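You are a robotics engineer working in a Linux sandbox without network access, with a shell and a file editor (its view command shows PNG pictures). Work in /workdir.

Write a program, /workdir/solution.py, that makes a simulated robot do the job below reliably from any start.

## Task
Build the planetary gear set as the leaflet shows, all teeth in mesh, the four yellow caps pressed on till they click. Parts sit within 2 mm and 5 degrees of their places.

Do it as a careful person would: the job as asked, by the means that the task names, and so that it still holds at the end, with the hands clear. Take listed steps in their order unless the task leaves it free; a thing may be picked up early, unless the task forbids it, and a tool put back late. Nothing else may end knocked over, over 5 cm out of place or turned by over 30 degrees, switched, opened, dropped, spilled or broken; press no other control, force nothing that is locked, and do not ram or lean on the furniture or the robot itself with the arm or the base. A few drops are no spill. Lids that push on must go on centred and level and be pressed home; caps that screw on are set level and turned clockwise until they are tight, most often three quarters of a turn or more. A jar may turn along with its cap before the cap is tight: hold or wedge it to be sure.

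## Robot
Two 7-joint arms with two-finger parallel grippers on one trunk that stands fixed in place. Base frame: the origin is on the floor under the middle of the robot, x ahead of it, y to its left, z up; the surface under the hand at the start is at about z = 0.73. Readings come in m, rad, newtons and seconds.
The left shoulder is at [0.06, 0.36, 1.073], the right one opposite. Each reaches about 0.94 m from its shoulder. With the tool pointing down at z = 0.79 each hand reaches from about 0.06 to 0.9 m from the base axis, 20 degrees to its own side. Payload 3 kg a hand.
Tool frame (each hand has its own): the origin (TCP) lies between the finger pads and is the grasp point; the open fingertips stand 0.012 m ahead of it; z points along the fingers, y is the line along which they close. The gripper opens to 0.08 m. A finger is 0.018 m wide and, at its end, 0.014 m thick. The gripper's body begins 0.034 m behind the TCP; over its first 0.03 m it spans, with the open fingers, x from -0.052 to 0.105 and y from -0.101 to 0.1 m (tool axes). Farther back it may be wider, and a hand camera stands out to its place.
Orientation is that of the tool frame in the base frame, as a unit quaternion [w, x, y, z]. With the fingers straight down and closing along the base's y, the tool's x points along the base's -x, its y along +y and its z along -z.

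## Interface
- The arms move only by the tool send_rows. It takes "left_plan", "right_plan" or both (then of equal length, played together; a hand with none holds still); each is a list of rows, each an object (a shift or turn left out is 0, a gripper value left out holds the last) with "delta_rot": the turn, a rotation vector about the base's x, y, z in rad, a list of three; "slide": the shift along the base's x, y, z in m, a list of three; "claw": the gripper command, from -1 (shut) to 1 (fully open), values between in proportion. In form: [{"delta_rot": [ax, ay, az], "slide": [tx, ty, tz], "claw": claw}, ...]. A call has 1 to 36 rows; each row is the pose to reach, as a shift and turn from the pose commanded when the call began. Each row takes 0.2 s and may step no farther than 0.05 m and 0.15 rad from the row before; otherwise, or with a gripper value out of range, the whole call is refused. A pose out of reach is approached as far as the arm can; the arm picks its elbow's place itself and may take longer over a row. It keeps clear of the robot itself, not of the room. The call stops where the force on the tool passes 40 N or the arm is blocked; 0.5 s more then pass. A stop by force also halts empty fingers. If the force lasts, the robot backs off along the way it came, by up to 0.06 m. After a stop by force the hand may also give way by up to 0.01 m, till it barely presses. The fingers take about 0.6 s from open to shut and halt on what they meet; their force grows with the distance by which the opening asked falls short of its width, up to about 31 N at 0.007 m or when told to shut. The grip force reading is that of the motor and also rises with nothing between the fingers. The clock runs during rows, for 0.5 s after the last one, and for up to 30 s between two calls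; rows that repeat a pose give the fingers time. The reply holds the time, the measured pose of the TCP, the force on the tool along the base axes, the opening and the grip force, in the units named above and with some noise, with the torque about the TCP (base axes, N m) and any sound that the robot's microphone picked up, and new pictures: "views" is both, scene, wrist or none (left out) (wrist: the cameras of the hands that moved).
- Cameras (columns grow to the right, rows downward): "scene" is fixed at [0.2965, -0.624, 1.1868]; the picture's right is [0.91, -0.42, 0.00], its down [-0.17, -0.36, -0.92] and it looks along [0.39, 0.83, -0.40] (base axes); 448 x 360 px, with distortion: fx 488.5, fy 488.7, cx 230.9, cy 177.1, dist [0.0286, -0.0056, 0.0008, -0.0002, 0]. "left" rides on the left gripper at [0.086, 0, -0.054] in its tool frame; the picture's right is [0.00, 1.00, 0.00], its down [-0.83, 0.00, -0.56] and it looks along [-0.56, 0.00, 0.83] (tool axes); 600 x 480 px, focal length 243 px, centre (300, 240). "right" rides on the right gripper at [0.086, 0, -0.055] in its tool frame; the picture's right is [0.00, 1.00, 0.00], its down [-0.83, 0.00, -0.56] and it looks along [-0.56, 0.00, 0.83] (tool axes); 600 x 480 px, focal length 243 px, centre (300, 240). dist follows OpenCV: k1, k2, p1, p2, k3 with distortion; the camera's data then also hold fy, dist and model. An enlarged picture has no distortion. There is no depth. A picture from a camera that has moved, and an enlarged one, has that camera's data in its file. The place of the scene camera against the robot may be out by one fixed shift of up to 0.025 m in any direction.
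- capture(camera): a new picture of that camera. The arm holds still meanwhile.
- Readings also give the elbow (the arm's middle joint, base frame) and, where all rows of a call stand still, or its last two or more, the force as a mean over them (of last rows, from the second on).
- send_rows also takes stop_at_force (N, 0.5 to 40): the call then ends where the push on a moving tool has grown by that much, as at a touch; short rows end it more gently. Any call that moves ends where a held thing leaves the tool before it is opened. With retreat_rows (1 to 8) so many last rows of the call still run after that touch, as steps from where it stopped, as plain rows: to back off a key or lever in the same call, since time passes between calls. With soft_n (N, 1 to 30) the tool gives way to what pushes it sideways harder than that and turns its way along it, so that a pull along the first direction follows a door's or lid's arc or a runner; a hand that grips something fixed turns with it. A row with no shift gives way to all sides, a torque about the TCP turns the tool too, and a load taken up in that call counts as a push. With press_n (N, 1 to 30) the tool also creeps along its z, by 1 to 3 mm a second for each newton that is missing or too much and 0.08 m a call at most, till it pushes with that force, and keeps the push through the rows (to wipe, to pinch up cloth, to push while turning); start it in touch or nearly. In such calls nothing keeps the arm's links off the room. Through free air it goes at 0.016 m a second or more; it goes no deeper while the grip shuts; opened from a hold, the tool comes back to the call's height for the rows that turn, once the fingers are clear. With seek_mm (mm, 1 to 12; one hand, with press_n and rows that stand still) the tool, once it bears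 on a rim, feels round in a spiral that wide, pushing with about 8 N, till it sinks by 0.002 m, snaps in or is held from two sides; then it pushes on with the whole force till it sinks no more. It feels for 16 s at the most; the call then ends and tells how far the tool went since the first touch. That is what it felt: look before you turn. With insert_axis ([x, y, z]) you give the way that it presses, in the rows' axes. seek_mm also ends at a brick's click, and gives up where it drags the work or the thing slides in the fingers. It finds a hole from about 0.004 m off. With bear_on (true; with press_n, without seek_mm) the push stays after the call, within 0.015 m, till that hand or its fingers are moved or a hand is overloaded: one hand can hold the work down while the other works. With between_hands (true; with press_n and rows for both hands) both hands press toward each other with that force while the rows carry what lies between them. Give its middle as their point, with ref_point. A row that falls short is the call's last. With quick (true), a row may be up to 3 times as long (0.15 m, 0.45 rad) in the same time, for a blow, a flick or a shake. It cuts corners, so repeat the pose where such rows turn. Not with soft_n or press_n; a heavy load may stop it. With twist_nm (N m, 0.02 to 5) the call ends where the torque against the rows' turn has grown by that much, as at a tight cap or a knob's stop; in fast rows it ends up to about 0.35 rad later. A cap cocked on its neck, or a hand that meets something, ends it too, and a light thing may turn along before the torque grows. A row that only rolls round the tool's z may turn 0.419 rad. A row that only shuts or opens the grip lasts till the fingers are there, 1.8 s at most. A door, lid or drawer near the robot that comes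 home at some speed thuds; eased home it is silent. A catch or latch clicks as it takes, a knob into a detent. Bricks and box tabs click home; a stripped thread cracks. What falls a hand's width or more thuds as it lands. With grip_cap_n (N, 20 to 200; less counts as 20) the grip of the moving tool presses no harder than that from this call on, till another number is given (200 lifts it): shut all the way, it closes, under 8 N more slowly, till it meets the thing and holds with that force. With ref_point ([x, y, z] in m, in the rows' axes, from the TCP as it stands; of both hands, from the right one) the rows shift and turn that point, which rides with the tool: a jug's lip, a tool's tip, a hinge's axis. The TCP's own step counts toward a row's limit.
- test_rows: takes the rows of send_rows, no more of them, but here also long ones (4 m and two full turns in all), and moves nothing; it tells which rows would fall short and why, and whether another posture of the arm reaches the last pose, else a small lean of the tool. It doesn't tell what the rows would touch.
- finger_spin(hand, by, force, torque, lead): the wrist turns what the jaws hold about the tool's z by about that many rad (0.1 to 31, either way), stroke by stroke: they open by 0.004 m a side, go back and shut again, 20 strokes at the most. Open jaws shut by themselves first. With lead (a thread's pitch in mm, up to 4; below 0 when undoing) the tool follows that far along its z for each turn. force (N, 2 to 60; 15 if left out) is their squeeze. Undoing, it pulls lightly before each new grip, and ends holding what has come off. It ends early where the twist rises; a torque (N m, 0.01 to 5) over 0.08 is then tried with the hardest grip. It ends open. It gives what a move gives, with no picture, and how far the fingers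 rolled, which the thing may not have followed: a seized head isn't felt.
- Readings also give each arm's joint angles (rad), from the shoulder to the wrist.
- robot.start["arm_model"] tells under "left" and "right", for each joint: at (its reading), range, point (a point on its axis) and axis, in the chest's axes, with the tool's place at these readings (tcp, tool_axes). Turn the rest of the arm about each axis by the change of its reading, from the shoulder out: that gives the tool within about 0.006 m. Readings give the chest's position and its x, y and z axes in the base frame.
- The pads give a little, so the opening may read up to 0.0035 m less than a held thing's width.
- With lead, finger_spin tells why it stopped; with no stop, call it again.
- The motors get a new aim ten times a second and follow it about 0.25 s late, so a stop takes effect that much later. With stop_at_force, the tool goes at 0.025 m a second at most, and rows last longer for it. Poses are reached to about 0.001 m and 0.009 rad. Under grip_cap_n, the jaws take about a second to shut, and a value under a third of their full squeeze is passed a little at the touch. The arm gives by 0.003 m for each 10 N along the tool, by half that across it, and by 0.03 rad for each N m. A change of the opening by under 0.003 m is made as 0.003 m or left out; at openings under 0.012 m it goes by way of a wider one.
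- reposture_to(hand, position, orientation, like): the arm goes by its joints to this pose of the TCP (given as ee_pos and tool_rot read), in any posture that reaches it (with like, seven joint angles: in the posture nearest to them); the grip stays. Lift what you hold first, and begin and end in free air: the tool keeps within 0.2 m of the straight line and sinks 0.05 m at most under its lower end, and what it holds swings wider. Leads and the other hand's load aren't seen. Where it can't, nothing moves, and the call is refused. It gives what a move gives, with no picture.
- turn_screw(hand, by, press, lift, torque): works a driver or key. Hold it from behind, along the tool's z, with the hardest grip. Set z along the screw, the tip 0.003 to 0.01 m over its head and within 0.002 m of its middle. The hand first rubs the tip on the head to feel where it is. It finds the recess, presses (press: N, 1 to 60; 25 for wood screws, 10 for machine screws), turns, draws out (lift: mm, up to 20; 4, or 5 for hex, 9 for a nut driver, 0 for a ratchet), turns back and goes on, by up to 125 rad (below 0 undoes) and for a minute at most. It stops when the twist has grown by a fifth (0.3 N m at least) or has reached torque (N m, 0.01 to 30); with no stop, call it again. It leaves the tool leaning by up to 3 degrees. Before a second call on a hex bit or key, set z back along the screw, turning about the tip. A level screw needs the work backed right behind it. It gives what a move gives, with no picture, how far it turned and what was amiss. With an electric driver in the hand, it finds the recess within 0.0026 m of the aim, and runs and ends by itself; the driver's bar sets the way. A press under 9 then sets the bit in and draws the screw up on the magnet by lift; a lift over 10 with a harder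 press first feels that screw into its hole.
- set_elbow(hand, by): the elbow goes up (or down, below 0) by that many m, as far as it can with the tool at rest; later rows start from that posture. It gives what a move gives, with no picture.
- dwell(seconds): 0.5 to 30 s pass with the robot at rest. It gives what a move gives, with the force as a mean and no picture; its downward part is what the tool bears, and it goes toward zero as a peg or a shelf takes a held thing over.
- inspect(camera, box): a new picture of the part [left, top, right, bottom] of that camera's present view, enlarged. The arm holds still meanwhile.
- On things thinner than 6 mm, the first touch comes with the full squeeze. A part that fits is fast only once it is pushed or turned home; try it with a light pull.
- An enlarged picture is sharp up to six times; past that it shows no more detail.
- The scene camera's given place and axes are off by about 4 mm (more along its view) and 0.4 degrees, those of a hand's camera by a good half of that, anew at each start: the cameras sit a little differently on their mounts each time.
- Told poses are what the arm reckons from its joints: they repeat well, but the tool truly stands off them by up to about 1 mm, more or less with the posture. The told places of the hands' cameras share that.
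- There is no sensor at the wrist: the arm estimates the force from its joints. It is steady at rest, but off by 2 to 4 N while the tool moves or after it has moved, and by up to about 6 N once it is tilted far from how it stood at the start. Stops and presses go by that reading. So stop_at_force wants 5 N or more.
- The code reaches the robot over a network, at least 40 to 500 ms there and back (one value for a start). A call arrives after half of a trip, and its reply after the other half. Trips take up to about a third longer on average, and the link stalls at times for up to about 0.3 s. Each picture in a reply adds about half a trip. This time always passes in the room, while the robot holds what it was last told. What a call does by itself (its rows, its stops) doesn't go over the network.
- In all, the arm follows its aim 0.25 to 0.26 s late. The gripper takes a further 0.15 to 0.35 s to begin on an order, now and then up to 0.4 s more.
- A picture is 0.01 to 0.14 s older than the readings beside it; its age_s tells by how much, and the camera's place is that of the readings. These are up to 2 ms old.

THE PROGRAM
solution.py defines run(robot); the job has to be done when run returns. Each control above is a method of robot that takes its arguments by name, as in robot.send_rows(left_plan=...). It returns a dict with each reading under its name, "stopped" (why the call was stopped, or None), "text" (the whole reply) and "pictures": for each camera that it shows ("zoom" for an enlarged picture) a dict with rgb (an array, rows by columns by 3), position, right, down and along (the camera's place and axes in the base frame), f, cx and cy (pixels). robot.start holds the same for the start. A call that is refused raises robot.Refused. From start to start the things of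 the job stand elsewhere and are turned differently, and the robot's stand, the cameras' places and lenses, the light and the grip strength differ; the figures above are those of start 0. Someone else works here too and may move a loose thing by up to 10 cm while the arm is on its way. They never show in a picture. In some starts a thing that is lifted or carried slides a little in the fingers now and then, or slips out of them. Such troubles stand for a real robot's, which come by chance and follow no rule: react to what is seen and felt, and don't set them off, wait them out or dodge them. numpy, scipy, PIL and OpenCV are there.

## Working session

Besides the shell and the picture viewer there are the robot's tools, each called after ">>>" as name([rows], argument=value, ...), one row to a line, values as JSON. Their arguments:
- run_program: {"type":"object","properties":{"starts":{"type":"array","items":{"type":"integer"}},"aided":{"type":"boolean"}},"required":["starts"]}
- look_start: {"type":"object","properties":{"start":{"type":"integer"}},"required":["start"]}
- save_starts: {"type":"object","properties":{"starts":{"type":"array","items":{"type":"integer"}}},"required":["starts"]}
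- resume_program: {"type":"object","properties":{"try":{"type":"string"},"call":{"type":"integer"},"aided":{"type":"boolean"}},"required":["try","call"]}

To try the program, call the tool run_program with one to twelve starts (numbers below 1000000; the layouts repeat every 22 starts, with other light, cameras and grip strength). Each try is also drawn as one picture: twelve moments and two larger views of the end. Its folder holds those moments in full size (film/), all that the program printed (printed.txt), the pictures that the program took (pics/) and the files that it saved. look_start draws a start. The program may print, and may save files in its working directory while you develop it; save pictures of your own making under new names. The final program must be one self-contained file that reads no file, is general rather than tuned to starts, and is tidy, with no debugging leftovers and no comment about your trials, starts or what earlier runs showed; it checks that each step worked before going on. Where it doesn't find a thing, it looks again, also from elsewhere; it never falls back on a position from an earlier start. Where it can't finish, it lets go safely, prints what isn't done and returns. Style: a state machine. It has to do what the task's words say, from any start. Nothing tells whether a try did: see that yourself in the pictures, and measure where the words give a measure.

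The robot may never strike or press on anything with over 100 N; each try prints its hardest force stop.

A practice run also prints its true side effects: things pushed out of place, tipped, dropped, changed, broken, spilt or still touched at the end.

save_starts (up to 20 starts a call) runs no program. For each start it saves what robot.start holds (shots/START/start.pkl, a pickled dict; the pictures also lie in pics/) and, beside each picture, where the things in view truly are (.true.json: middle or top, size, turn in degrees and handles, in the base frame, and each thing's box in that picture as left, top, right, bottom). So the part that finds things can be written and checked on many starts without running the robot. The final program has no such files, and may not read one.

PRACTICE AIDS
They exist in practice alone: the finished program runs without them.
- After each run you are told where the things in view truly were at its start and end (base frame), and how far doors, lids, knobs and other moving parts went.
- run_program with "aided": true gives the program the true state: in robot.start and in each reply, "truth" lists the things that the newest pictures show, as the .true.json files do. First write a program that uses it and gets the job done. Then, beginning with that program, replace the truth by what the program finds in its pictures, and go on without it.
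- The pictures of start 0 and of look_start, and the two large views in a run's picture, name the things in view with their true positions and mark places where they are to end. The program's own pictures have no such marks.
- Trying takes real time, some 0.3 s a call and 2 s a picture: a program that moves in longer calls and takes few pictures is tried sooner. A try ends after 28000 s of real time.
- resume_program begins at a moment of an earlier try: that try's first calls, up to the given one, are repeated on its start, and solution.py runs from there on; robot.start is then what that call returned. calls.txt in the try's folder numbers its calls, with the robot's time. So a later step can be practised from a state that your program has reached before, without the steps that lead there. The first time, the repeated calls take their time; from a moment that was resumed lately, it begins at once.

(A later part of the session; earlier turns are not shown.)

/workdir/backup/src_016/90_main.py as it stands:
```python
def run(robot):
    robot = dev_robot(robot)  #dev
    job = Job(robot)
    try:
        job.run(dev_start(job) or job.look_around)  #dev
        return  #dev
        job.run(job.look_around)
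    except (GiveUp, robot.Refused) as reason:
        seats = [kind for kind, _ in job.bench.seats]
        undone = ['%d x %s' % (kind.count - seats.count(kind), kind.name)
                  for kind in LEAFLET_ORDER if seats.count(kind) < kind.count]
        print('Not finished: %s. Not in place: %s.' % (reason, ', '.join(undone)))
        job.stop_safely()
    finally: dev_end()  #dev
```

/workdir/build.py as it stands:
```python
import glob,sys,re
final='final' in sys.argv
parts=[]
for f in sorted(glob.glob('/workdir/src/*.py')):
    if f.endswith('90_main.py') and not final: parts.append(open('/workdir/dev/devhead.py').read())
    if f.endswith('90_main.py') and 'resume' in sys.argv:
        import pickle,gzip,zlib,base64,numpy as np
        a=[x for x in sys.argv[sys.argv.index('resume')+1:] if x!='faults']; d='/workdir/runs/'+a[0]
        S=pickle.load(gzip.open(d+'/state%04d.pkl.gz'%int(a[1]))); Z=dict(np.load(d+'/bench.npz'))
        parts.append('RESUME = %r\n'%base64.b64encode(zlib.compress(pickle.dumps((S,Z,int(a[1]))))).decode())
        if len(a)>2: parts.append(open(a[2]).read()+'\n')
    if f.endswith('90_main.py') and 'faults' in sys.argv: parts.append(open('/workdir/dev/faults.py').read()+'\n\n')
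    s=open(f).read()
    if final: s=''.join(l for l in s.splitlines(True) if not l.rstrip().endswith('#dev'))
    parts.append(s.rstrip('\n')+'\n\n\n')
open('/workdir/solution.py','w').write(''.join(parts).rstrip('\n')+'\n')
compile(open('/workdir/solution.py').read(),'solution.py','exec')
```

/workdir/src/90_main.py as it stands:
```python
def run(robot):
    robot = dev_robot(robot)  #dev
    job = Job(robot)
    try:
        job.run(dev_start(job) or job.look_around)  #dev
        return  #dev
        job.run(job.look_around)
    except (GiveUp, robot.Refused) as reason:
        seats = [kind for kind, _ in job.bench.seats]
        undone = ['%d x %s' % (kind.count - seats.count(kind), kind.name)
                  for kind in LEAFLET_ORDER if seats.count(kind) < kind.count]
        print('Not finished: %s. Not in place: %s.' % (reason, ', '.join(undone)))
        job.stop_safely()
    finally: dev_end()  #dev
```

>>> run_program(starts=[7,10,11,13,15,17,18,19,20,21,22,23])

```text
start 7: the program ran to its end; ended at 1053 s after 598 calls; force stops 0; side effects: none; picture: runs/024_start7/film.png
truly, at the start (base frame, m): planet carrier middle [0.681, 0.068, 0.77], turned 12.0 degrees; thrust ring middle [0.591, 0.238, 0.749], turned -91.0 degrees; sun gear middle [0.527, 0.235, 0.75], turned -8.0 degrees; ring gear middle [0.743, 0.408, 0.754], turned -20.0 degrees; carrier plate middle [0.719, 0.243, 0.746], turned 142.0 degrees; pilot bearing middle [0.639, 0.444, 0.744], turned -77.0 degrees; flanged bush middle [0.779, -0.102, 0.748], turned 117.0 degrees; planet gear middle [0.786, -0.215, 0.744], turned 137.0 degrees; flanged bush middle [0.581, -0.101, 0.748], turned 14.0 degrees; planet gear middle [0.546, -0.026, 0.743], turned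 -144.0 degrees; flanged bush middle [0.627, -0.076, 0.748], turned 61.0 degrees; planet gear middle [0.633, -0.138, 0.746], turned -118.0 degrees; flanged bush middle [0.698, -0.318, 0.739], turned -94.0 degrees; planet gear middle [0.614, -0.254, 0.746], turned -144.0 degrees; retaining cap middle [0.716, -0.007, 0.736], turned 148.0 degrees; retaining cap middle [0.531, -0.313, 0.737], turned 159.0 degrees
truly, at the end (base frame, m): planet carrier middle [0.681, 0.068, 0.77], turned 12.0 degrees; thrust ring middle [0.681, 0.068, 0.764], turned -83.0 degrees; sun gear middle [0.681, 0.068, 0.781], turned -33.0 degrees; ring gear middle [0.681, 0.069, 0.777], turned -54.0 degrees; carrier plate middle [0.681, 0.068, 0.788], turned 102.0 degrees; pilot bearing middle [0.681, 0.068, 0.802], turned -117.0 degrees; flanged bush middle [0.675, 0.098, 0.771], turned -173.0 degrees; planet gear middle [0.652, 0.063, 0.773], turned 153.0 degrees; flanged bush middle [0.687, 0.039, 0.771], turned 74.0 degrees; planet gear middle [0.675, 0.098, 0.773], turned -116.0 degrees; flanged bush middle [0.711, 0.074, 0.771], turned 95.0 degrees; planet gear middle [0.687, 0.039, 0.773], turned -40.0 degrees; flanged bush middle [0.652, 0.062, 0.771], turned -140.0 degrees; planet gear middle [0.711, 0.075, 0.773], turned -129.0 degrees; retaining cap middle [0.652, 0.062, 0.792], turned -104.0 degrees; retaining cap middle [0.675, 0.098, 0.792], turned 75.0 degrees
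FAULTS nopress planet@way thrust@carrier 2
DROP thrust at 33 mm
Trouble: forced drop
DROP planet at 157 mm
Trouble: forced drop
NOPRESS
The gear set is built.

start 10: the program ran to its end; ended at 1080 s after 650 calls; force stops 0; side effects: none; picture: runs/024_start10/film.png
truly, at the start (base frame, m): planet carrier middle [0.668, 0.038, 0.77], turned 86.0 degrees; thrust ring middle [0.581, 0.202, 0.749], turned -88.0 degrees; sun gear middle [0.648, 0.246, 0.754], turned 18.0 degrees; ring gear middle [0.756, 0.36, 0.754], turned 14.0 degrees; carrier plate middle [0.536, 0.375, 0.746], turned -57.0 degrees; pilot bearing middle [0.527, 0.212, 0.742], turned -61.0 degrees; flanged bush middle [0.768, -0.249, 0.748], turned -88.0 degrees; planet gear middle [0.604, -0.15, 0.746], turned -130.0 degrees; flanged bush middle [0.757, -0.381, 0.738], turned -7.0 degrees; planet gear middle [0.589, -0.251, 0.746], turned -161.0 degrees; flanged bush middle [0.664, -0.274, 0.748], turned -114.0 degrees; planet gear middle [0.544, -0.134, 0.746], turned 33.0 degrees; flanged bush middle [0.527, -0.373, 0.738], turned -162.0 degrees; planet gear middle [0.656, -0.166, 0.746], turned 100.0 degrees; retaining cap middle [0.716, -0.184, 0.745], turned -75.0 degrees; retaining cap middle [0.739, -0.086, 0.745], turned 176.0 degrees
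truly, at the end (base frame, m): planet carrier middle [0.668, 0.038, 0.77], turned 86.0 degrees; thrust ring middle [0.668, 0.038, 0.764], turned -116.0 degrees; sun gear middle [0.668, 0.038, 0.781], turned -26.0 degrees; ring gear middle [0.668, 0.038, 0.777], turned -29.0 degrees; carrier plate middle [0.668, 0.038, 0.788], turned -94.0 degrees; pilot bearing middle [0.668, 0.038, 0.802], turned -108.0 degrees; planet gear middle [0.666, 0.008, 0.773], turned -82.0 degrees; planet gear middle [0.698, 0.036, 0.773], turned -172.0 degrees; planet gear middle [0.638, 0.04, 0.773], turned 8.0 degrees; planet gear middle [0.67, 0.068, 0.773], turned 174.0 degrees; retaining cap middle [0.698, 0.036, 0.792], turned -93.0 degrees; retaining cap middle [0.67, 0.068, 0.792], turned -89.0 degrees; retaining cap middle [0.638, 0.04, 0.792], turned -126.0 degrees; retaining cap middle [0.666, 0.008, 0.792], turned -140.0 degrees; ring gear parts board middle [0.648, 0.304, 0.74], turned -88.0 degrees; yellow test lead middle [0.653, -0.43, 0.733]
FAULTS bush@way plate@carrier plate@way 2
Trouble: stopped in row 7 (right hand): the held thing left the tool; the commanded pose is now the measured one
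DROP bush at 121 mm
Trouble: forced drop
DROP plate at 50 mm
Trouble: forced drop
DROP plate at 153 mm
Trouble: forced drop
The gear set is built.

start 11: the program ran to its end; ended at 897 s after 585 calls; force stops 0; side effects: none; picture: runs/024_start11/film.png
truly, at the start (base frame, m): planet carrier middle [0.62, 0.085, 0.77], turned -90.0 degrees; thrust ring middle [0.587, 0.271, 0.749], turned -90.0 degrees; sun gear middle [0.66, 0.223, 0.751], turned 170.0 degrees; ring gear middle [0.787, 0.441, 0.753], turned 108.0 degrees; carrier plate middle [0.702, 0.304, 0.746], turned -90.0 degrees; pilot bearing middle [0.543, 0.388, 0.744], turned -122.0 degrees; flanged bush middle [0.791, -0.082, 0.743], turned 109.0 degrees; planet gear middle [0.744, -0.211, 0.746], turned -171.0 degrees; flanged bush middle [0.555, -0.316, 0.739], turned -110.0 degrees; planet gear middle [0.68, -0.316, 0.742], turned -151.0 degrees; flanged bush middle [0.778, -0.317, 0.743], turned 162.0 degrees; planet gear middle [0.533, -0.214, 0.743], turned 1.0 degrees; flanged bush middle [0.744, -0.167, 0.748], turned 98.0 degrees; planet gear middle [0.543, -0.034, 0.744], turned -122.0 degrees; retaining cap middle [0.736, 0.0, 0.736], turned 131.0 degrees; retaining cap middle [0.65, -0.186, 0.745], turned 102.0 degrees
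truly, at the end (base frame, m): planet carrier middle [0.613, 0.087, 0.77], turned -90.0 degrees; thrust ring middle [0.613, 0.087, 0.764], turned -133.0 degrees; sun gear middle [0.613, 0.087, 0.781], turned -154.0 degrees; ring gear middle [0.613, 0.087, 0.777], turned 73.0 degrees; carrier plate middle [0.613, 0.087, 0.788], turned -90.0 degrees; pilot bearing middle [0.613, 0.087, 0.802], turned -164.0 degrees; flanged bush middle [0.613, 0.117, 0.771], turned -177.0 degrees; planet gear middle [0.643, 0.087, 0.773], turned -170.0 degrees; planet gear middle [0.613, 0.058, 0.773], turned -157.0 degrees; flanged bush middle [0.583, 0.087, 0.771], turned -134.0 degrees; planet gear middle [0.613, 0.117, 0.773], turned 100.0 degrees; flanged bush middle [0.643, 0.087, 0.771], turned 74.0 degrees; planet gear middle [0.583, 0.087, 0.773], turned -68.0 degrees; retaining cap middle [0.583, 0.087, 0.792], turned 31.0 degrees; retaining cap middle [0.613, 0.057, 0.792], turned -180.0 degrees; retaining cap middle [0.643, 0.087, 0.792], turned 62.0 degrees
FAULTS bush@way planet@way push 3
DROP bush at 173 mm
Trouble: forced drop
DROP planet at 107 mm
Trouble: forced drop
PUSHED 0.037
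The gear set is built.

start 13: the program ran to its end; ended at 856 s after 547 calls; force stops 0; side effects: none; picture: runs/024_start13/film.png
truly, at the start (base frame, m): planet carrier middle [0.744, -0.027, 0.77], turned -110.0 degrees; thrust ring middle [0.642, 0.146, 0.749], turned -88.0 degrees; sun gear middle [0.597, 0.204, 0.754], turned -147.0 degrees; ring gear middle [0.58, 0.295, 0.753], turned -180.0 degrees; carrier plate middle [0.789, 0.171, 0.746], turned -1.0 degrees; pilot bearing middle [0.685, 0.108, 0.742], turned 179.0 degrees; flanged bush middle [0.575, -0.165, 0.743], turned -162.0 degrees; planet gear middle [0.819, -0.415, 0.743], turned -53.0 degrees; flanged bush middle [0.81, -0.219, 0.748], turned 19.0 degrees; planet gear middle [0.732, -0.174, 0.746], turned 15.0 degrees; flanged bush middle [0.596, -0.254, 0.748], turned 138.0 degrees; planet gear middle [0.587, -0.374, 0.746], turned -175.0 degrees; flanged bush middle [0.678, -0.294, 0.748], turned 148.0 degrees; planet gear middle [0.727, -0.398, 0.746], turned -12.0 degrees; retaining cap middle [0.77, -0.443, 0.736], turned -58.0 degrees; retaining cap middle [0.795, -0.277, 0.745], turned 86.0 degrees
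truly, at the end (base frame, m): planet carrier middle [0.732, -0.024, 0.77], turned -107.0 degrees; thrust ring middle [0.732, -0.024, 0.764], turned -123.0 degrees; sun gear middle [0.732, -0.024, 0.781], turned 162.0 degrees; ring gear middle [0.732, -0.025, 0.777], turned 114.0 degrees; carrier plate middle [0.732, -0.024, 0.788], turned 73.0 degrees; pilot bearing middle [0.732, -0.024, 0.802], turned -133.0 degrees; flanged bush middle [0.704, -0.015, 0.771], turned -178.0 degrees; planet gear middle [0.704, -0.015, 0.773], turned -54.0 degrees; flanged bush middle [0.761, -0.033, 0.771], turned 74.0 degrees; planet gear middle [0.761, -0.033, 0.773], turned 22.0 degrees; flanged bush middle [0.741, 0.005, 0.771], turned 178.0 degrees; planet gear middle [0.723, -0.053, 0.773], turned -118.0 degrees; flanged bush middle [0.723, -0.053, 0.771], turned -163.0 degrees; planet gear middle [0.741, 0.004, 0.773], turned 61.0 degrees; retaining cap middle [0.703, -0.015, 0.792], turned -133.0 degrees; retaining cap middle [0.741, 0.005, 0.792], turned 151.0 degrees
FAULTS bush@carrier plate@way push 0
PUSHED 0.02
DROP bush at 43 mm
Trouble: forced drop
DROP plate at 137 mm
Trouble: forced drop
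The gear set is built.

start 15: the program ran to its end; ended at 893 s after 581 calls; force stops 0; side effects: none; picture: runs/024_start15/film.png
truly, at the start (base frame, m): planet carrier middle [0.653, 0.057, 0.77], turned 86.0 degrees; thrust ring middle [0.59, 0.24, 0.749], turned -90.0 degrees; sun gear middle [0.528, 0.346, 0.751], turned 63.0 degrees; ring gear middle [0.726, 0.406, 0.754], turned 150.0 degrees; carrier plate middle [0.69, 0.247, 0.746], turned -80.0 degrees; pilot bearing middle [0.557, 0.418, 0.744], turned 30.0 degrees; flanged bush middle [0.571, -0.082, 0.748], turned 126.0 degrees; planet gear middle [0.532, -0.194, 0.743], turned -129.0 degrees; flanged bush middle [0.546, -0.131, 0.748], turned -128.0 degrees; planet gear middle [0.774, -0.057, 0.746], turned 80.0 degrees; flanged bush middle [0.615, -0.183, 0.748], turned -178.0 degrees; planet gear middle [0.726, -0.197, 0.746], turned 167.0 degrees; flanged bush middle [0.691, -0.318, 0.739], turned -30.0 degrees; planet gear middle [0.713, -0.124, 0.746], turned 135.0 degrees; retaining cap middle [0.667, -0.161, 0.745], turned 119.0 degrees; retaining cap middle [0.558, -0.317, 0.736], turned 12.0 degrees
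truly, at the end (base frame, m): planet carrier middle [0.653, 0.057, 0.77], turned 86.0 degrees; thrust ring middle [0.653, 0.057, 0.764], turned -123.0 degrees; sun gear middle [0.653, 0.057, 0.781], turned 19.0 degrees; ring gear middle [0.652, 0.057, 0.777], turned 101.0 degrees; carrier plate middle [0.653, 0.057, 0.788], turned -94.0 degrees; pilot bearing middle [0.653, 0.057, 0.802], turned 78.0 degrees; flanged bush middle [0.683, 0.055, 0.771], turned 93.0 degrees; planet gear middle [0.623, 0.059, 0.773], turned -144.0 degrees; flanged bush middle [0.651, 0.027, 0.771], turned -95.0 degrees; planet gear middle [0.655, 0.087, 0.773], turned 151.0 degrees; flanged bush middle [0.655, 0.087, 0.771], turned -127.0 degrees; planet gear middle [0.683, 0.055, 0.773], turned 159.0 degrees; planet gear middle [0.651, 0.027, 0.773], turned 147.0 degrees; retaining cap middle [0.683, 0.055, 0.792], turned 105.0 degrees; retaining cap middle [0.623, 0.059, 0.792], turned 97.0 degrees; retaining cap middle [0.651, 0.027, 0.792], turned -102.0 degrees
FAULTS bearing@way bush@way nopress 3
DROP bush at 161 mm
Trouble: forced drop
Trouble: the planet gear has left the fingers
Trouble: stopped in row 9 (left hand): the held thing left the tool; the commanded pose is now the measured one
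NOPRESS
DROP bearing at 243 mm
Trouble: forced drop
Trouble: stopped in row 8 (left hand): the held thing left the tool; the commanded pose is now the measured one
The gear set is built.

start 17: the program ran to its end; ended at 1002 s after 656 calls; force stops 0; side effects: none; picture: runs/024_start17/film.png
truly, at the start (base frame, m): planet carrier middle [0.67, 0.085, 0.77], turned -90.0 degrees; thrust ring middle [0.64, 0.24, 0.749], turned -90.0 degrees; sun gear middle [0.653, 0.376, 0.754], turned -175.0 degrees; ring gear middle [0.831, 0.444, 0.751], turned -84.0 degrees; carrier plate middle [0.791, 0.218, 0.746], turned 2.0 degrees; pilot bearing middle [0.802, 0.312, 0.744], turned 12.0 degrees; flanged bush middle [0.622, -0.328, 0.738], turned 4.0 degrees; planet gear middle [0.74, -0.029, 0.744], turned -116.0 degrees; flanged bush middle [0.779, -0.233, 0.748], turned -81.0 degrees; planet gear middle [0.741, -0.148, 0.746], turned 100.0 degrees; flanged bush middle [0.697, -0.193, 0.748], turned -96.0 degrees; planet gear middle [0.838, -0.194, 0.743], turned 67.0 degrees; flanged bush middle [0.595, -0.081, 0.748], turned 107.0 degrees; planet gear middle [0.601, -0.165, 0.746], turned 177.0 degrees; retaining cap middle [0.805, -0.277, 0.745], turned 30.0 degrees; retaining cap middle [0.801, -0.007, 0.736], turned -180.0 degrees
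truly, at the end (base frame, m): planet carrier middle [0.657, 0.084, 0.77], turned -90.0 degrees; thrust ring middle [0.657, 0.084, 0.764], turned -129.0 degrees; sun gear middle [0.657, 0.084, 0.781], turned 135.0 degrees; ring gear middle [0.657, 0.084, 0.777], turned -130.0 degrees; carrier plate middle [0.658, 0.084, 0.788], turned 0.0 degrees; pilot bearing middle [0.657, 0.084, 0.802], turned -29.0 degrees; planet gear middle [0.657, 0.114, 0.773], turned -101.0 degrees; flanged bush middle [0.657, 0.114, 0.771], turned -18.0 degrees; planet gear middle [0.687, 0.084, 0.773], turned 92.0 degrees; flanged bush middle [0.658, 0.054, 0.771], turned -35.0 degrees; planet gear middle [0.628, 0.084, 0.773], turned -166.0 degrees; flanged bush middle [0.687, 0.084, 0.771], turned 128.0 degrees; planet gear middle [0.657, 0.054, 0.773], turned -128.0 degrees; retaining cap middle [0.687, 0.084, 0.792], turned 29.0 degrees; retaining cap middle [0.627, 0.084, 0.792], turned -173.0 degrees; retaining cap middle [0.657, 0.114, 0.792], turned 132.0 degrees
FAULTS plate@carrier push 1
PUSHED 0.067
DROP plate at 49 mm
Trouble: forced drop
The gear set is built.

start 18: the program ran to its end; ended at 881 s after 583 calls; force stops 0; side effects: none; picture: runs/024_start18/film.png
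truly, at the start (base frame, m): planet carrier middle [0.62, 0.185, 0.77], turned -90.0 degrees; thrust ring middle [0.59, 0.34, 0.749], turned -90.0 degrees; sun gear middle [0.528, 0.324, 0.751], turned 143.0 degrees; ring gear middle [0.788, 0.483, 0.753], turned -124.0 degrees; carrier plate middle [0.726, 0.33, 0.746], turned -33.0 degrees; pilot bearing middle [0.572, 0.547, 0.744], turned 85.0 degrees; flanged bush middle [0.629, -0.038, 0.748], turned 77.0 degrees; planet gear middle [0.548, -0.076, 0.746], turned 178.0 degrees; flanged bush middle [0.69, -0.229, 0.738], turned -177.0 degrees; planet gear middle [0.786, 0.047, 0.743], turned -138.0 degrees; flanged bush middle [0.791, -0.122, 0.743], turned -149.0 degrees; planet gear middle [0.687, -0.098, 0.746], turned -70.0 degrees; flanged bush middle [0.63, -0.127, 0.748], turned -179.0 degrees; planet gear middle [0.534, -0.138, 0.743], turned 15.0 degrees; retaining cap middle [0.673, 0.079, 0.736], turned -176.0 degrees; retaining cap middle [0.648, -0.17, 0.745], turned 57.0 degrees
truly, at the end (base frame, m): planet carrier middle [0.616, 0.184, 0.77], turned -91.0 degrees; thrust ring middle [0.616, 0.184, 0.764], turned -129.0 degrees; sun gear middle [0.616, 0.184, 0.781], turned 91.0 degrees; ring gear middle [0.616, 0.184, 0.777], turned -172.0 degrees; carrier plate middle [0.617, 0.184, 0.788], turned -90.0 degrees; pilot bearing middle [0.616, 0.184, 0.802], turned -11.0 degrees; flanged bush middle [0.646, 0.184, 0.771], turned 95.0 degrees; planet gear middle [0.616, 0.154, 0.773], turned 127.0 degrees; flanged bush middle [0.586, 0.184, 0.771], turned 67.0 degrees; planet gear middle [0.616, 0.213, 0.773], turned 75.0 degrees; flanged bush middle [0.617, 0.214, 0.771], turned 172.0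 degrees; planet gear middle [0.646, 0.184, 0.773], turned -40.0 degrees; flanged bush middle [0.616, 0.154, 0.771], turned 148.0 degrees; planet gear middle [0.587, 0.184, 0.773], turned 10.0 degrees; retaining cap middle [0.616, 0.154, 0.792], turned 147.0 degrees; retaining cap middle [0.646, 0.184, 0.792], turned -81.0 degrees
FAULTS bearing@way cap@carrier push 2
PUSHED 0.05
DROP cap at 52 mm
Trouble: forced drop
DROP bearing at 213 mm
Trouble: forced drop
The gear set is built.

start 19: the program ran to its end; ended at 850 s after 575 calls; force stops 0; side effects: none; picture: runs/024_start19/film.png
truly, at the start (base frame, m): planet carrier middle [0.67, 0.212, 0.77], turned -175.0 degrees; thrust ring middle [0.59, 0.34, 0.749], turned -90.0 degrees; sun gear middle [0.79, 0.518, 0.751], turned -41.0 degrees; ring gear middle [0.678, 0.526, 0.754], turned -95.0 degrees; carrier plate middle [0.719, 0.387, 0.746], turned -40.0 degrees; pilot bearing middle [0.55, 0.499, 0.744], turned -29.0 degrees; flanged bush middle [0.626, -0.221, 0.743], turned -60.0 degrees; planet gear middle [0.524, -0.1, 0.742], turned 111.0 degrees; flanged bush middle [0.619, 0.019, 0.748], turned 50.0 degrees; planet gear middle [0.755, -0.19, 0.746], turned -98.0 degrees; flanged bush middle [0.766, -0.09, 0.748], turned 127.0 degrees; planet gear middle [0.706, 0.014, 0.746], turned -111.0 degrees; flanged bush middle [0.631, -0.092, 0.748], turned 93.0 degrees; planet gear middle [0.586, -0.093, 0.746], turned -94.0 degrees; retaining cap middle [0.788, -0.024, 0.736], turned -113.0 degrees; retaining cap middle [0.544, -0.147, 0.745], turned 0.0 degrees
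truly, at the end (base frame, m): planet carrier middle [0.657, 0.212, 0.77], turned -175.0 degrees; thrust ring middle [0.657, 0.212, 0.764], turned -124.0 degrees; sun gear middle [0.657, 0.212, 0.781], turned -85.0 degrees; ring gear middle [0.657, 0.211, 0.777], turned -85.0 degrees; carrier plate middle [0.656, 0.212, 0.788], turned -86.0 degrees; pilot bearing middle [0.55, 0.501, 0.744], turned -29.0 degrees; flanged bush middle [0.627, 0.209, 0.771], turned 43.0 degrees; planet gear middle [0.627, 0.209, 0.773], turned 122.0 degrees; flanged bush middle [0.687, 0.214, 0.771], turned 68.0 degrees; planet gear middle [0.654, 0.241, 0.773], turned -98.0 degrees; flanged bush middle [0.654, 0.242, 0.771], turned 98.0 degrees; planet gear middle [0.686, 0.214, 0.773], turned -85.0 degrees; flanged bush middle [0.659, 0.182, 0.771], turned 59.0 degrees; planet gear middle [0.659, 0.182, 0.773], turned -147.0 degrees; retaining cap middle [0.654, 0.242, 0.792], turned -17.0 degrees; retaining cap middle [0.681, 0.188, 0.769], turned 104.0 degrees
FAULTS cap@carrier push ring@carrier 0
PUSHED 0.041
DROP ring at 51 mm
Trouble: forced drop
DROP cap at 28 mm
Trouble: forced drop
Not finished: no hand can take the cap. Not in place: 1 x cap, 1 x pilot bearing.

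start 20: the program ran to its end; ended at 805 s after 500 calls; force stops 0; side effects: none; picture: runs/024_start20/film.png
truly, at the start (base frame, m): planet carrier middle [0.601, 0.136, 0.77], turned -172.0 degrees; thrust ring middle [0.59, 0.29, 0.749], turned -90.0 degrees; sun gear middle [0.523, 0.303, 0.75], turned 140.0 degrees; ring gear middle [0.788, 0.498, 0.751], turned 75.0 degrees; carrier plate middle [0.728, 0.343, 0.746], turned 85.0 degrees; pilot bearing middle [0.556, 0.412, 0.744], turned -62.0 degrees; flanged bush middle [0.765, -0.1, 0.748], turned 165.0 degrees; planet gear middle [0.703, -0.244, 0.746], turned 127.0 degrees; flanged bush middle [0.726, -0.097, 0.748], turned -124.0 degrees; planet gear middle [0.612, -0.015, 0.746], turned 145.0 degrees; flanged bush middle [0.775, -0.029, 0.748], turned 153.0 degrees; planet gear middle [0.53, -0.109, 0.742], turned -33.0 degrees; flanged bush middle [0.617, -0.175, 0.748], turned 100.0 degrees; planet gear middle [0.622, -0.265, 0.742], turned -90.0 degrees; retaining cap middle [0.63, -0.21, 0.745], turned -123.0 degrees; retaining cap middle [0.696, 0.03, 0.736], turned 45.0 degrees
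truly, at the end (base frame, m): planet carrier middle [0.589, 0.136, 0.77], turned -171.0 degrees; thrust ring middle [0.589, 0.135, 0.764], turned -112.0 degrees; sun gear middle [0.589, 0.136, 0.781], turned 105.0 degrees; ring gear middle [0.589, 0.136, 0.777], turned 24.0 degrees; carrier plate middle [0.59, 0.136, 0.788], turned -81.0 degrees; pilot bearing middle [0.589, 0.136, 0.802], turned -99.0 degrees; flanged bush middle [0.594, 0.106, 0.771], turned -130.0 degrees; planet gear middle [0.619, 0.141, 0.773], turned 145.0 degrees; flanged bush middle [0.56, 0.131, 0.771], turned -129.0 degrees; planet gear middle [0.594, 0.106, 0.773], turned 106.0 degrees; flanged bush middle [0.585, 0.165, 0.771], turned 127.0 degrees; planet gear middle [0.56, 0.131, 0.773], turned -11.0 degrees; flanged bush middle [0.619, 0.141, 0.771], turned 105.0 degrees; planet gear middle [0.585, 0.165, 0.773], turned -73.0 degrees; retaining cap middle [0.585, 0.165, 0.792], turned -39.0 degrees; retaining cap middle [0.56, 0.131, 0.792], turned -34.0 degrees
FAULTS nopress plate@carrier push 0
PUSHED 0.056
DROP plate at 21 mm
Trouble: forced drop
NOPRESS
The gear set is built.

start 21: the program ran to its end; ended at 1000 s after 635 calls; force stops 0; side effects: none; picture: runs/024_start21/film.png
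truly, at the start (base frame, m): planet carrier middle [0.577, 0.177, 0.77], turned -179.0 degrees; thrust ring middle [0.589, 0.312, 0.749], turned -94.0 degrees; sun gear middle [0.528, 0.319, 0.751], turned -168.0 degrees; ring gear middle [0.794, 0.496, 0.752], turned -71.0 degrees; carrier plate middle [0.701, 0.299, 0.746], turned 91.0 degrees; pilot bearing middle [0.592, 0.407, 0.744], turned 35.0 degrees; flanged bush middle [0.513, -0.186, 0.738], turned 80.0 degrees; planet gear middle [0.581, 0.072, 0.742], turned 178.0 degrees; flanged bush middle [0.747, -0.056, 0.748], turned 26.0 degrees; planet gear middle [0.584, -0.214, 0.744], turned -178.0 degrees; flanged bush middle [0.616, -0.129, 0.748], turned -7.0 degrees; planet gear middle [0.789, 0.097, 0.737], turned -101.0 degrees; flanged bush middle [0.692, -0.066, 0.748], turned -1.0 degrees; planet gear middle [0.523, -0.06, 0.743], turned 35.0 degrees; retaining cap middle [0.79, -0.146, 0.736], turned -120.0 degrees; retaining cap middle [0.663, 0.046, 0.745], turned 66.0 degrees
truly, at the end (base frame, m): planet carrier middle [0.577, 0.177, 0.77], turned -179.0 degrees; thrust ring middle [0.577, 0.177, 0.764], turned -153.0 degrees; sun gear middle [0.577, 0.177, 0.781], turned 160.0 degrees; ring gear middle [0.577, 0.177, 0.777], turned -123.0 degrees; carrier plate middle [0.577, 0.177, 0.788], turned 90.0 degrees; pilot bearing middle [0.577, 0.177, 0.802], turned -8.0 degrees; planet gear middle [0.577, 0.147, 0.773], turned 152.0 degrees; flanged bush middle [0.577, 0.207, 0.771], turned -3.0 degrees; planet gear middle [0.547, 0.177, 0.773], turned 87.0 degrees; planet gear middle [0.607, 0.178, 0.773], turned -93.0 degrees; flanged bush middle [0.607, 0.178, 0.771], turned 21.0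 degrees; planet gear middle [0.577, 0.207, 0.773], turned -54.0 degrees; retaining cap middle [0.577, 0.147, 0.792], turned -30.0 degrees; retaining cap middle [0.547, 0.177, 0.792], turned 40.0 degrees; retaining cap middle [0.607, 0.177, 0.792], turned -123.0 degrees; retaining cap middle [0.577, 0.207, 0.792], turned 152.0 degrees
FAULTS bearing@way bush@way cap@way 1
DROP bush at 239 mm
Trouble: forced drop
DROP cap at 104 mm
Trouble: forced drop
DROP bearing at 127 mm
Trouble: forced drop
The gear set is built.

start 22: the program ran to its end; ended at 877 s after 616 calls; force stops 1, the hardest at 40 N; side effects: none; picture: runs/024_start22/film.png
truly, at the start (base frame, m): planet carrier middle [0.707, 0.18, 0.77], turned -84.0 degrees; thrust ring middle [0.636, 0.339, 0.749], turned -87.0 degrees; sun gear middle [0.605, 0.588, 0.75], turned 36.0 degrees; ring gear middle [0.786, 0.506, 0.754], turned 96.0 degrees; carrier plate middle [0.792, 0.345, 0.746], turned 98.0 degrees; pilot bearing middle [0.577, 0.516, 0.744], turned 129.0 degrees; flanged bush middle [0.821, 0.04, 0.748], turned 78.0 degrees; planet gear middle [0.627, 0.059, 0.746], turned -87.0 degrees; flanged bush middle [0.672, -0.07, 0.748], turned 6.0 degrees; planet gear middle [0.827, -0.017, 0.746], turned 111.0 degrees; flanged bush middle [0.576, -0.116, 0.739], turned -18.0 degrees; planet gear middle [0.811, -0.12, 0.746], turned -20.0 degrees; flanged bush middle [0.74, -0.218, 0.739], turned 175.0 degrees; planet gear middle [0.76, 0.07, 0.744], turned -171.0 degrees; retaining cap middle [0.752, -0.022, 0.745], turned 95.0 degrees; retaining cap middle [0.763, -0.149, 0.745], turned -30.0 degrees
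truly, at the end (base frame, m): planet carrier middle [0.679, 0.184, 0.77], turned -75.0 degrees; thrust ring middle [0.679, 0.184, 0.764], turned 144.0 degrees; sun gear middle [0.679, 0.184, 0.781], turned -76.0 degrees; ring gear middle [0.679, 0.185, 0.777], turned 64.0 degrees; carrier plate middle [0.679, 0.184, 0.788], turned 105.0 degrees; pilot bearing middle [0.679, 0.184, 0.802], turned 85.0 degrees; flanged bush middle [0.707, 0.192, 0.771], turned 115.0 degrees; planet gear middle [0.671, 0.213, 0.773], turned -115.0 degrees; flanged bush middle [0.686, 0.155, 0.771], turned -21.0 degrees; planet gear middle [0.687, 0.156, 0.773], turned 172.0 degrees; flanged bush middle [0.671, 0.213, 0.771], turned -95.0 degrees; planet gear middle [0.707, 0.192, 0.773], turned 54.0 degrees; flanged bush middle [0.65, 0.177, 0.771], turned 124.0 degrees; planet gear middle [0.65, 0.177, 0.773], turned 129.0 degrees; retaining cap middle [0.686, 0.155, 0.792], turned 95.0 degrees; retaining cap middle [0.708, 0.192, 0.792], turned 42.0 degrees
FAULTS nopress push thrust@carrier 3
DROP thrust at 35 mm
Trouble: forced drop
Trouble: the thrust ring has left the fingers
PUSHED 0.038
NOPRESS
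The gear set is built.

start 23: the program ran to its end; ended at 957 s after 663 calls; force stops 0; side effects: none; picture: runs/024_start23/film.png
truly, at the start (base frame, m): planet carrier middle [0.67, 0.085, 0.77], turned -90.0 degrees; thrust ring middle [0.641, 0.242, 0.749], turned -89.0 degrees; sun gear middle [0.715, 0.192, 0.75], turned 103.0 degrees; ring gear middle [0.81, 0.422, 0.754], turned 1.0 degrees; carrier plate middle [0.804, 0.292, 0.746], turned -100.0 degrees; pilot bearing middle [0.583, 0.393, 0.742], turned -57.0 degrees; flanged bush middle [0.822, -0.269, 0.748], turned 14.0 degrees; planet gear middle [0.579, -0.098, 0.742], turned 127.0 degrees; flanged bush middle [0.792, -0.057, 0.748], turned 2.0 degrees; planet gear middle [0.576, -0.251, 0.742], turned -105.0 degrees; flanged bush middle [0.758, -0.226, 0.748], turned -166.0 degrees; planet gear middle [0.591, -0.028, 0.743], turned 83.0 degrees; flanged bush middle [0.827, -0.155, 0.748], turned 27.0 degrees; planet gear middle [0.723, -0.299, 0.746], turned -104.0 degrees; retaining cap middle [0.605, -0.338, 0.736], turned -59.0 degrees; retaining cap middle [0.757, -0.077, 0.745], turned -36.0 degrees
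truly, at the end (base frame, m): planet carrier middle [0.647, 0.084, 0.77], turned -91.0 degrees; thrust ring middle [0.647, 0.084, 0.764], turned -129.0 degrees; sun gear middle [0.647, 0.084, 0.781], turned 134.0 degrees; ring gear middle [0.647, 0.085, 0.777], turned -51.0 degrees; carrier plate middle [0.647, 0.084, 0.788], turned -91.0 degrees; pilot bearing middle [0.647, 0.084, 0.802], turned -90.0 degrees; flanged bush middle [0.617, 0.085, 0.771], turned 19.0 degrees; planet gear middle [0.617, 0.085, 0.773], turned 138.0 degrees; flanged bush middle [0.646, 0.054, 0.771], turned 53.0 degrees; planet gear middle [0.676, 0.084, 0.773], turned -91.0 degrees; flanged bush middle [0.676, 0.084, 0.771], turned -163.0 degrees; planet gear middle [0.646, 0.055, 0.773], turned 50.0 degrees; flanged bush middle [0.647, 0.114, 0.771], turned 93.0 degrees; planet gear middle [0.648, 0.114, 0.773], turned -80.0 degrees; retaining cap middle [0.647, 0.114, 0.792], turned 139.0 degrees; retaining cap middle [0.677, 0.084, 0.792], turned -58.0 degrees
FAULTS nopress plate@carrier push 3
Trouble: stopped in row 12 (right hand): the held thing left the tool; the commanded pose is now the measured one
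Trouble: stopped in row 5 (left hand): the held thing left the tool; the commanded pose is now the measured one
PUSHED 0.033
NOPRESS
The gear set is built.
```

```bash
cd /workdir; python3 build.py; grep -n "STOP" runs/024_*/log.txt | grep -v "held thing" | cut -c1-260; echo; n=$(grep -n "DROP cap" runs/024_start19/log.txt | cut -d: -f1); sed -n "$n,\$p" runs/024_start19/log.txt | grep -v "^ #" | cut -c1-170 | head -40; echo; grep -c "== refind_carrier" runs/024_*/log.txt; grep -h -A9 "== press" runs/024_*/log.txt | grep "press_n\|seat off" | cut -c1-170
```

```text
runs/024_start11/log.txt:332: #278 l t428 p [591.   85.1 778.9] e [ 0.1 -0.7 -0.1] 0.2 F [1.7, -1.3, 2.0] gap 11.9/24N el 64/302 j 0.1,0.7,0.3 stop_at_force STOP row 14 (left hand): the force on the tool changed by as much as was asked; the commanded  
runs/024_start17/log.txt:808: #595 r t916 p [451.9  42.3 747.2] e [ 0.2 -0.1 -0.1] 0.1 F [0.5, 1.0, 1.2] gap 14.1/29N el 66/-224 j 0.4,0.7,0.3 stop_at_force STOP row 9 (right hand): the force on the tool changed by as much as was asked; the commanded  
runs/024_start21/log.txt:455: #346 l t555 p [577.1 206.8 780.9] e [-0.   0.8  0.3] 0.1 F [-0.4, 0.3, 1.1] gap 29.8/36N el 124/417 j -0.4,0.7,0.7 stop_at_force STOP row 13 (left hand): the force on the tool changed by as much as was asked; the commanded  
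runs/024_start21/log.txt:739: #525 l t841 p [576.5 203.1 800.9] e [-0.7 -0.2  8.9] 0.6 F [-1.1, -0.6, 3.1] gap 13.9/36N el 65/360 j -0.1,0.5,0.4 stop_at_force STOP row 12 (left hand): the force on the tool changed by as much as was asked; the commanded  ['hear
runs/024_start22/log.txt:185: #194 l t267 p [452.3  90.9 747.2] e [  0.7   0.  -18.3] 0.0 F [-1.5, 1.1, 0.2] gap 0.0/30N el -50/191 j 0.9,0.5,-0.2  STOP row 2 (left hand): the force on the tool passed its limit at 40 N (the readings are from  

PRINT DROP cap at 28 mm
PRINT Trouble: forced drop
== recover cap 2 call 439 t 664.5 rt 1038
== locate cap 2 call 440 t 666.1 rt 1039
   examine [675.58 188.48 736.5 ] cap [(0.49, 83, np.float64(-3.1)), (0.3, 4, np.float64(4.2)), (0.31, 151, np.float64(1.2))]
   v121 cap q 0.49 n 83 at [680.8 187.4 770.4] tilt 82.8 examine hover -0.3 support 0.68
   examine [675.58 188.48 736.5 ] cap [(0.62, 91, np.float64(-0.3)), (0.5, 140, np.float64(-15.7)), (0.38, 120, np.float64(5.1))]
   v122 cap q 0.62 n 98 at [680.8 188.4 769.8] tilt 91.0 examine hover -0.3 support 0.87
   examine [675.58 188.48 736.5 ] cap [(0.45, 90, np.float64(-1.2)), (0.51, 131, np.float64(-11.7)), (0.59, 48, np.float64(-1.6)), (0.47, 89, np.float64(-1.0))]
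   v123 cap q 0.59 n 45 at [704.4 208.6 787.5] tilt 47.9 examine hover -1.9 support 0.81
== search cap 2 call 450 t 679.9 rt 1057
   examine [682.02 188.08 768.83] cap [(0.51, 90, np.float64(-0.6)), (0.52, 90, np.float64(-0.1)), (0.33, 91, np.float64(9.4))]
   v125 cap q 0.52 n 116 at [680.8 187.3 769.9] tilt 89.9 examine hover -0.1 support 0.72
   examine [682.02 188.08 768.83] cap [(0.22, 146, np.float64(-20.2)), (0.4, 129, np.float64(-17.9)), (0.52, 51, np.float64(-0.5)), (0.5, 90, np.float64(1.3))]
   v126 cap q 0.52 n 89 at [703.1 206.9 789.3] tilt 50.7 examine hover -0.3 support 0.72
   examine [ 811.23 -260.51  735.88] cap [(0.43, 101, np.float64(7.3))]
   examine [686.15 188.97 768.26] cap [(0.54, 90, np.float64(-0.9)), (0.54, 90, np.float64(-0.9)), (0.32, 105, np.float64(10.0))]
   v138 cap q 0.54 n 103 at [680.2 187.8 769.7] tilt 89.9 examine hover -0.3 support 0.75
   examine [686.15 188.97 768.26] cap [(0.14, 18, np.float64(-21.0)), (0.38, 175, np.float64(-2.5)), (0.47, 51, np.float64(4.4)), (0.53, 89, np.float64(-1.4))]
   v139 cap q 0.53 n 65 at [680.4 187.7 769.8] tilt 88.5 examine hover -0.3 support 0.73
== choose cap 2 call 500 t 735.0 rt 1129
   plan left cost 2.8 direct True tilt 0 pitch 10 held [ 0.99  0.   18.11] lean 10 roll 0 twist -0 gap 22.0
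== take cap 2 call 502 t 741.1 rt 1135
   v140 cap q 0.55 n 98 at [ 691.2 -159.1  745.7] tilt 1.0 pregrasp shift [-0.54  1.91  0.36]
   v141 cap q 0.52 n 91 at [ 690.6 -159.5  766.1] tilt 0.1 held moved [-0.14 -0.84  0.45] 0.9
== carry cap 2 call 509 t 748.2 rt 1143
== line_up cap 2 call 511 t 752.0 rt 1148
   v142 cap q 0.49 n 89 at [686.7 214.2 821.5] tilt 0.5 held moved [ 0.47 -0.5  -0.33] 0.2
   v142 carrier q 0.49 n 574 at [655.5 210.7 770.4] tilt 0.0 carrier moved [-0.45 -1.5  -0.1 ] -0.08
   off [ 1.31  1.03 17.59] askew 0.5 phase -85
   v143 cap q 0.43 n 88 at [685.9 213.1 803.9] tilt 0.2 held moved [ 0.16 -0.26 -0.13] 0.4
   v143 carrier q 0.44 n 571 at [655.9 211.6 770.1] tilt 0.0 carrier moved [ 0.41  0.83 -0.23] 0.08
   off [ 0.07 -1.04  0.21] askew 0.3 phase -85
   v144 cap q 0.45 n 88 at [686.3 214.2 803.9] tilt 0.4 held moved [ 0.11 -0.1  -0.07] 0.1
   v144 carrier q 0.44 n 573 at [655.9 211.7 770.4] tilt 0.0 carrier moved [-0.05  0.18  0.23] 0.04
   off [ 0.55 -0.17  0.07] askew 0.4 phase -85
== insert cap 2 call 516 t 756.1 rt 1158
   above seat 2.7 [0.62 0.14 2.66]
== check cap 2 call 520 t 765.9 rt 1183
   v145 carrier q 0.47 n 619 at [655.8 211.7 770.5] tilt 0.0 carrier moved [-0.04 -0.01  0.14] -0.13

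runs/024_start10/log.txt:0
runs/024_start11/log.txt:0
runs/024_start13/log.txt:1
runs/024_start15/log.txt:0
runs/024_start17/log.txt:1
runs/024_start18/log.txt:0
runs/024_start19/log.txt:1
runs/024_start20/log.txt:1
runs/024_start21/log.txt:0
runs/024_start22/log.txt:1
runs/024_start23/log.txt:1
runs/024_start7/log.txt:0
 #527 r t829 p [625.1  59.5 811. ] e [ 0.8  0.8 -4.7] 0.4 F [-6.4, -6.3, 25.8] gap 0.0/31N el 8/-196 j 0.6,0.8,0.1 press_n  ['heard: snap']
   v144 cap q 0.75 n 49 at [623.   58.4 793.1] tilt 0.1 seat off [-0.25 -0.29  0.43] height -0.03
 #417 r t683 p [618.5 142.8 811.7] e [ 0.7  0.9 -3.3] 0.2 F [-7.8, -5.0, 23.7] gap 0.0/22N el -5/-151 j 0.8,1.0,-0.0 press_n  ['heard: snap']
   v114 cap q 0.80 n 52 at [617.1 141.7 793.4] tilt 0.1 seat off [-0.49 -0.24  0.95] height 0.27
 #597 l t849 p [650.3 176.3 810.9] e [ 0.5 -0.3 -4.4] 0.3 F [-8.0, 3.7, 25.0] gap 0.0/30N el 23/309 j 0.2,0.6,0.1 press_n  ['heard: snap']
   v161 cap q 0.76 n 51 at [649.3 177.  793.8] tilt 0.2 seat off [-0.91  0.11  1.12] height -0.06
 #642 l t927 p [617.8  84.1 810.6] e [ 0.6 -0.1 -4.5] 0.2 F [-4.6, 3.2, 24.6] gap 0.0/28N el -43/212 j 0.7,0.6,-0.3 press_n  ['heard: snap']
   v171 cap q 0.67 n 52 at [615.4  84.4 793.7] tilt 0.3 seat off [-0.8   0.18  1.23] height 0.11
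 #514 l t906 p [674.1  97.2 810.2] e [ 1.1 -0.3 -4.9] 0.6 F [-5.9, 2.0, 23.7] gap 0.0/16N el -6/249 j 0.4,0.7,-0.0 press_n  ['heard: snap']
   v142 cap q 0.69 n 52 at [673.   98.9 793.7] tilt 0.2 seat off [-0.89  0.39  1.25] height 0.06
```

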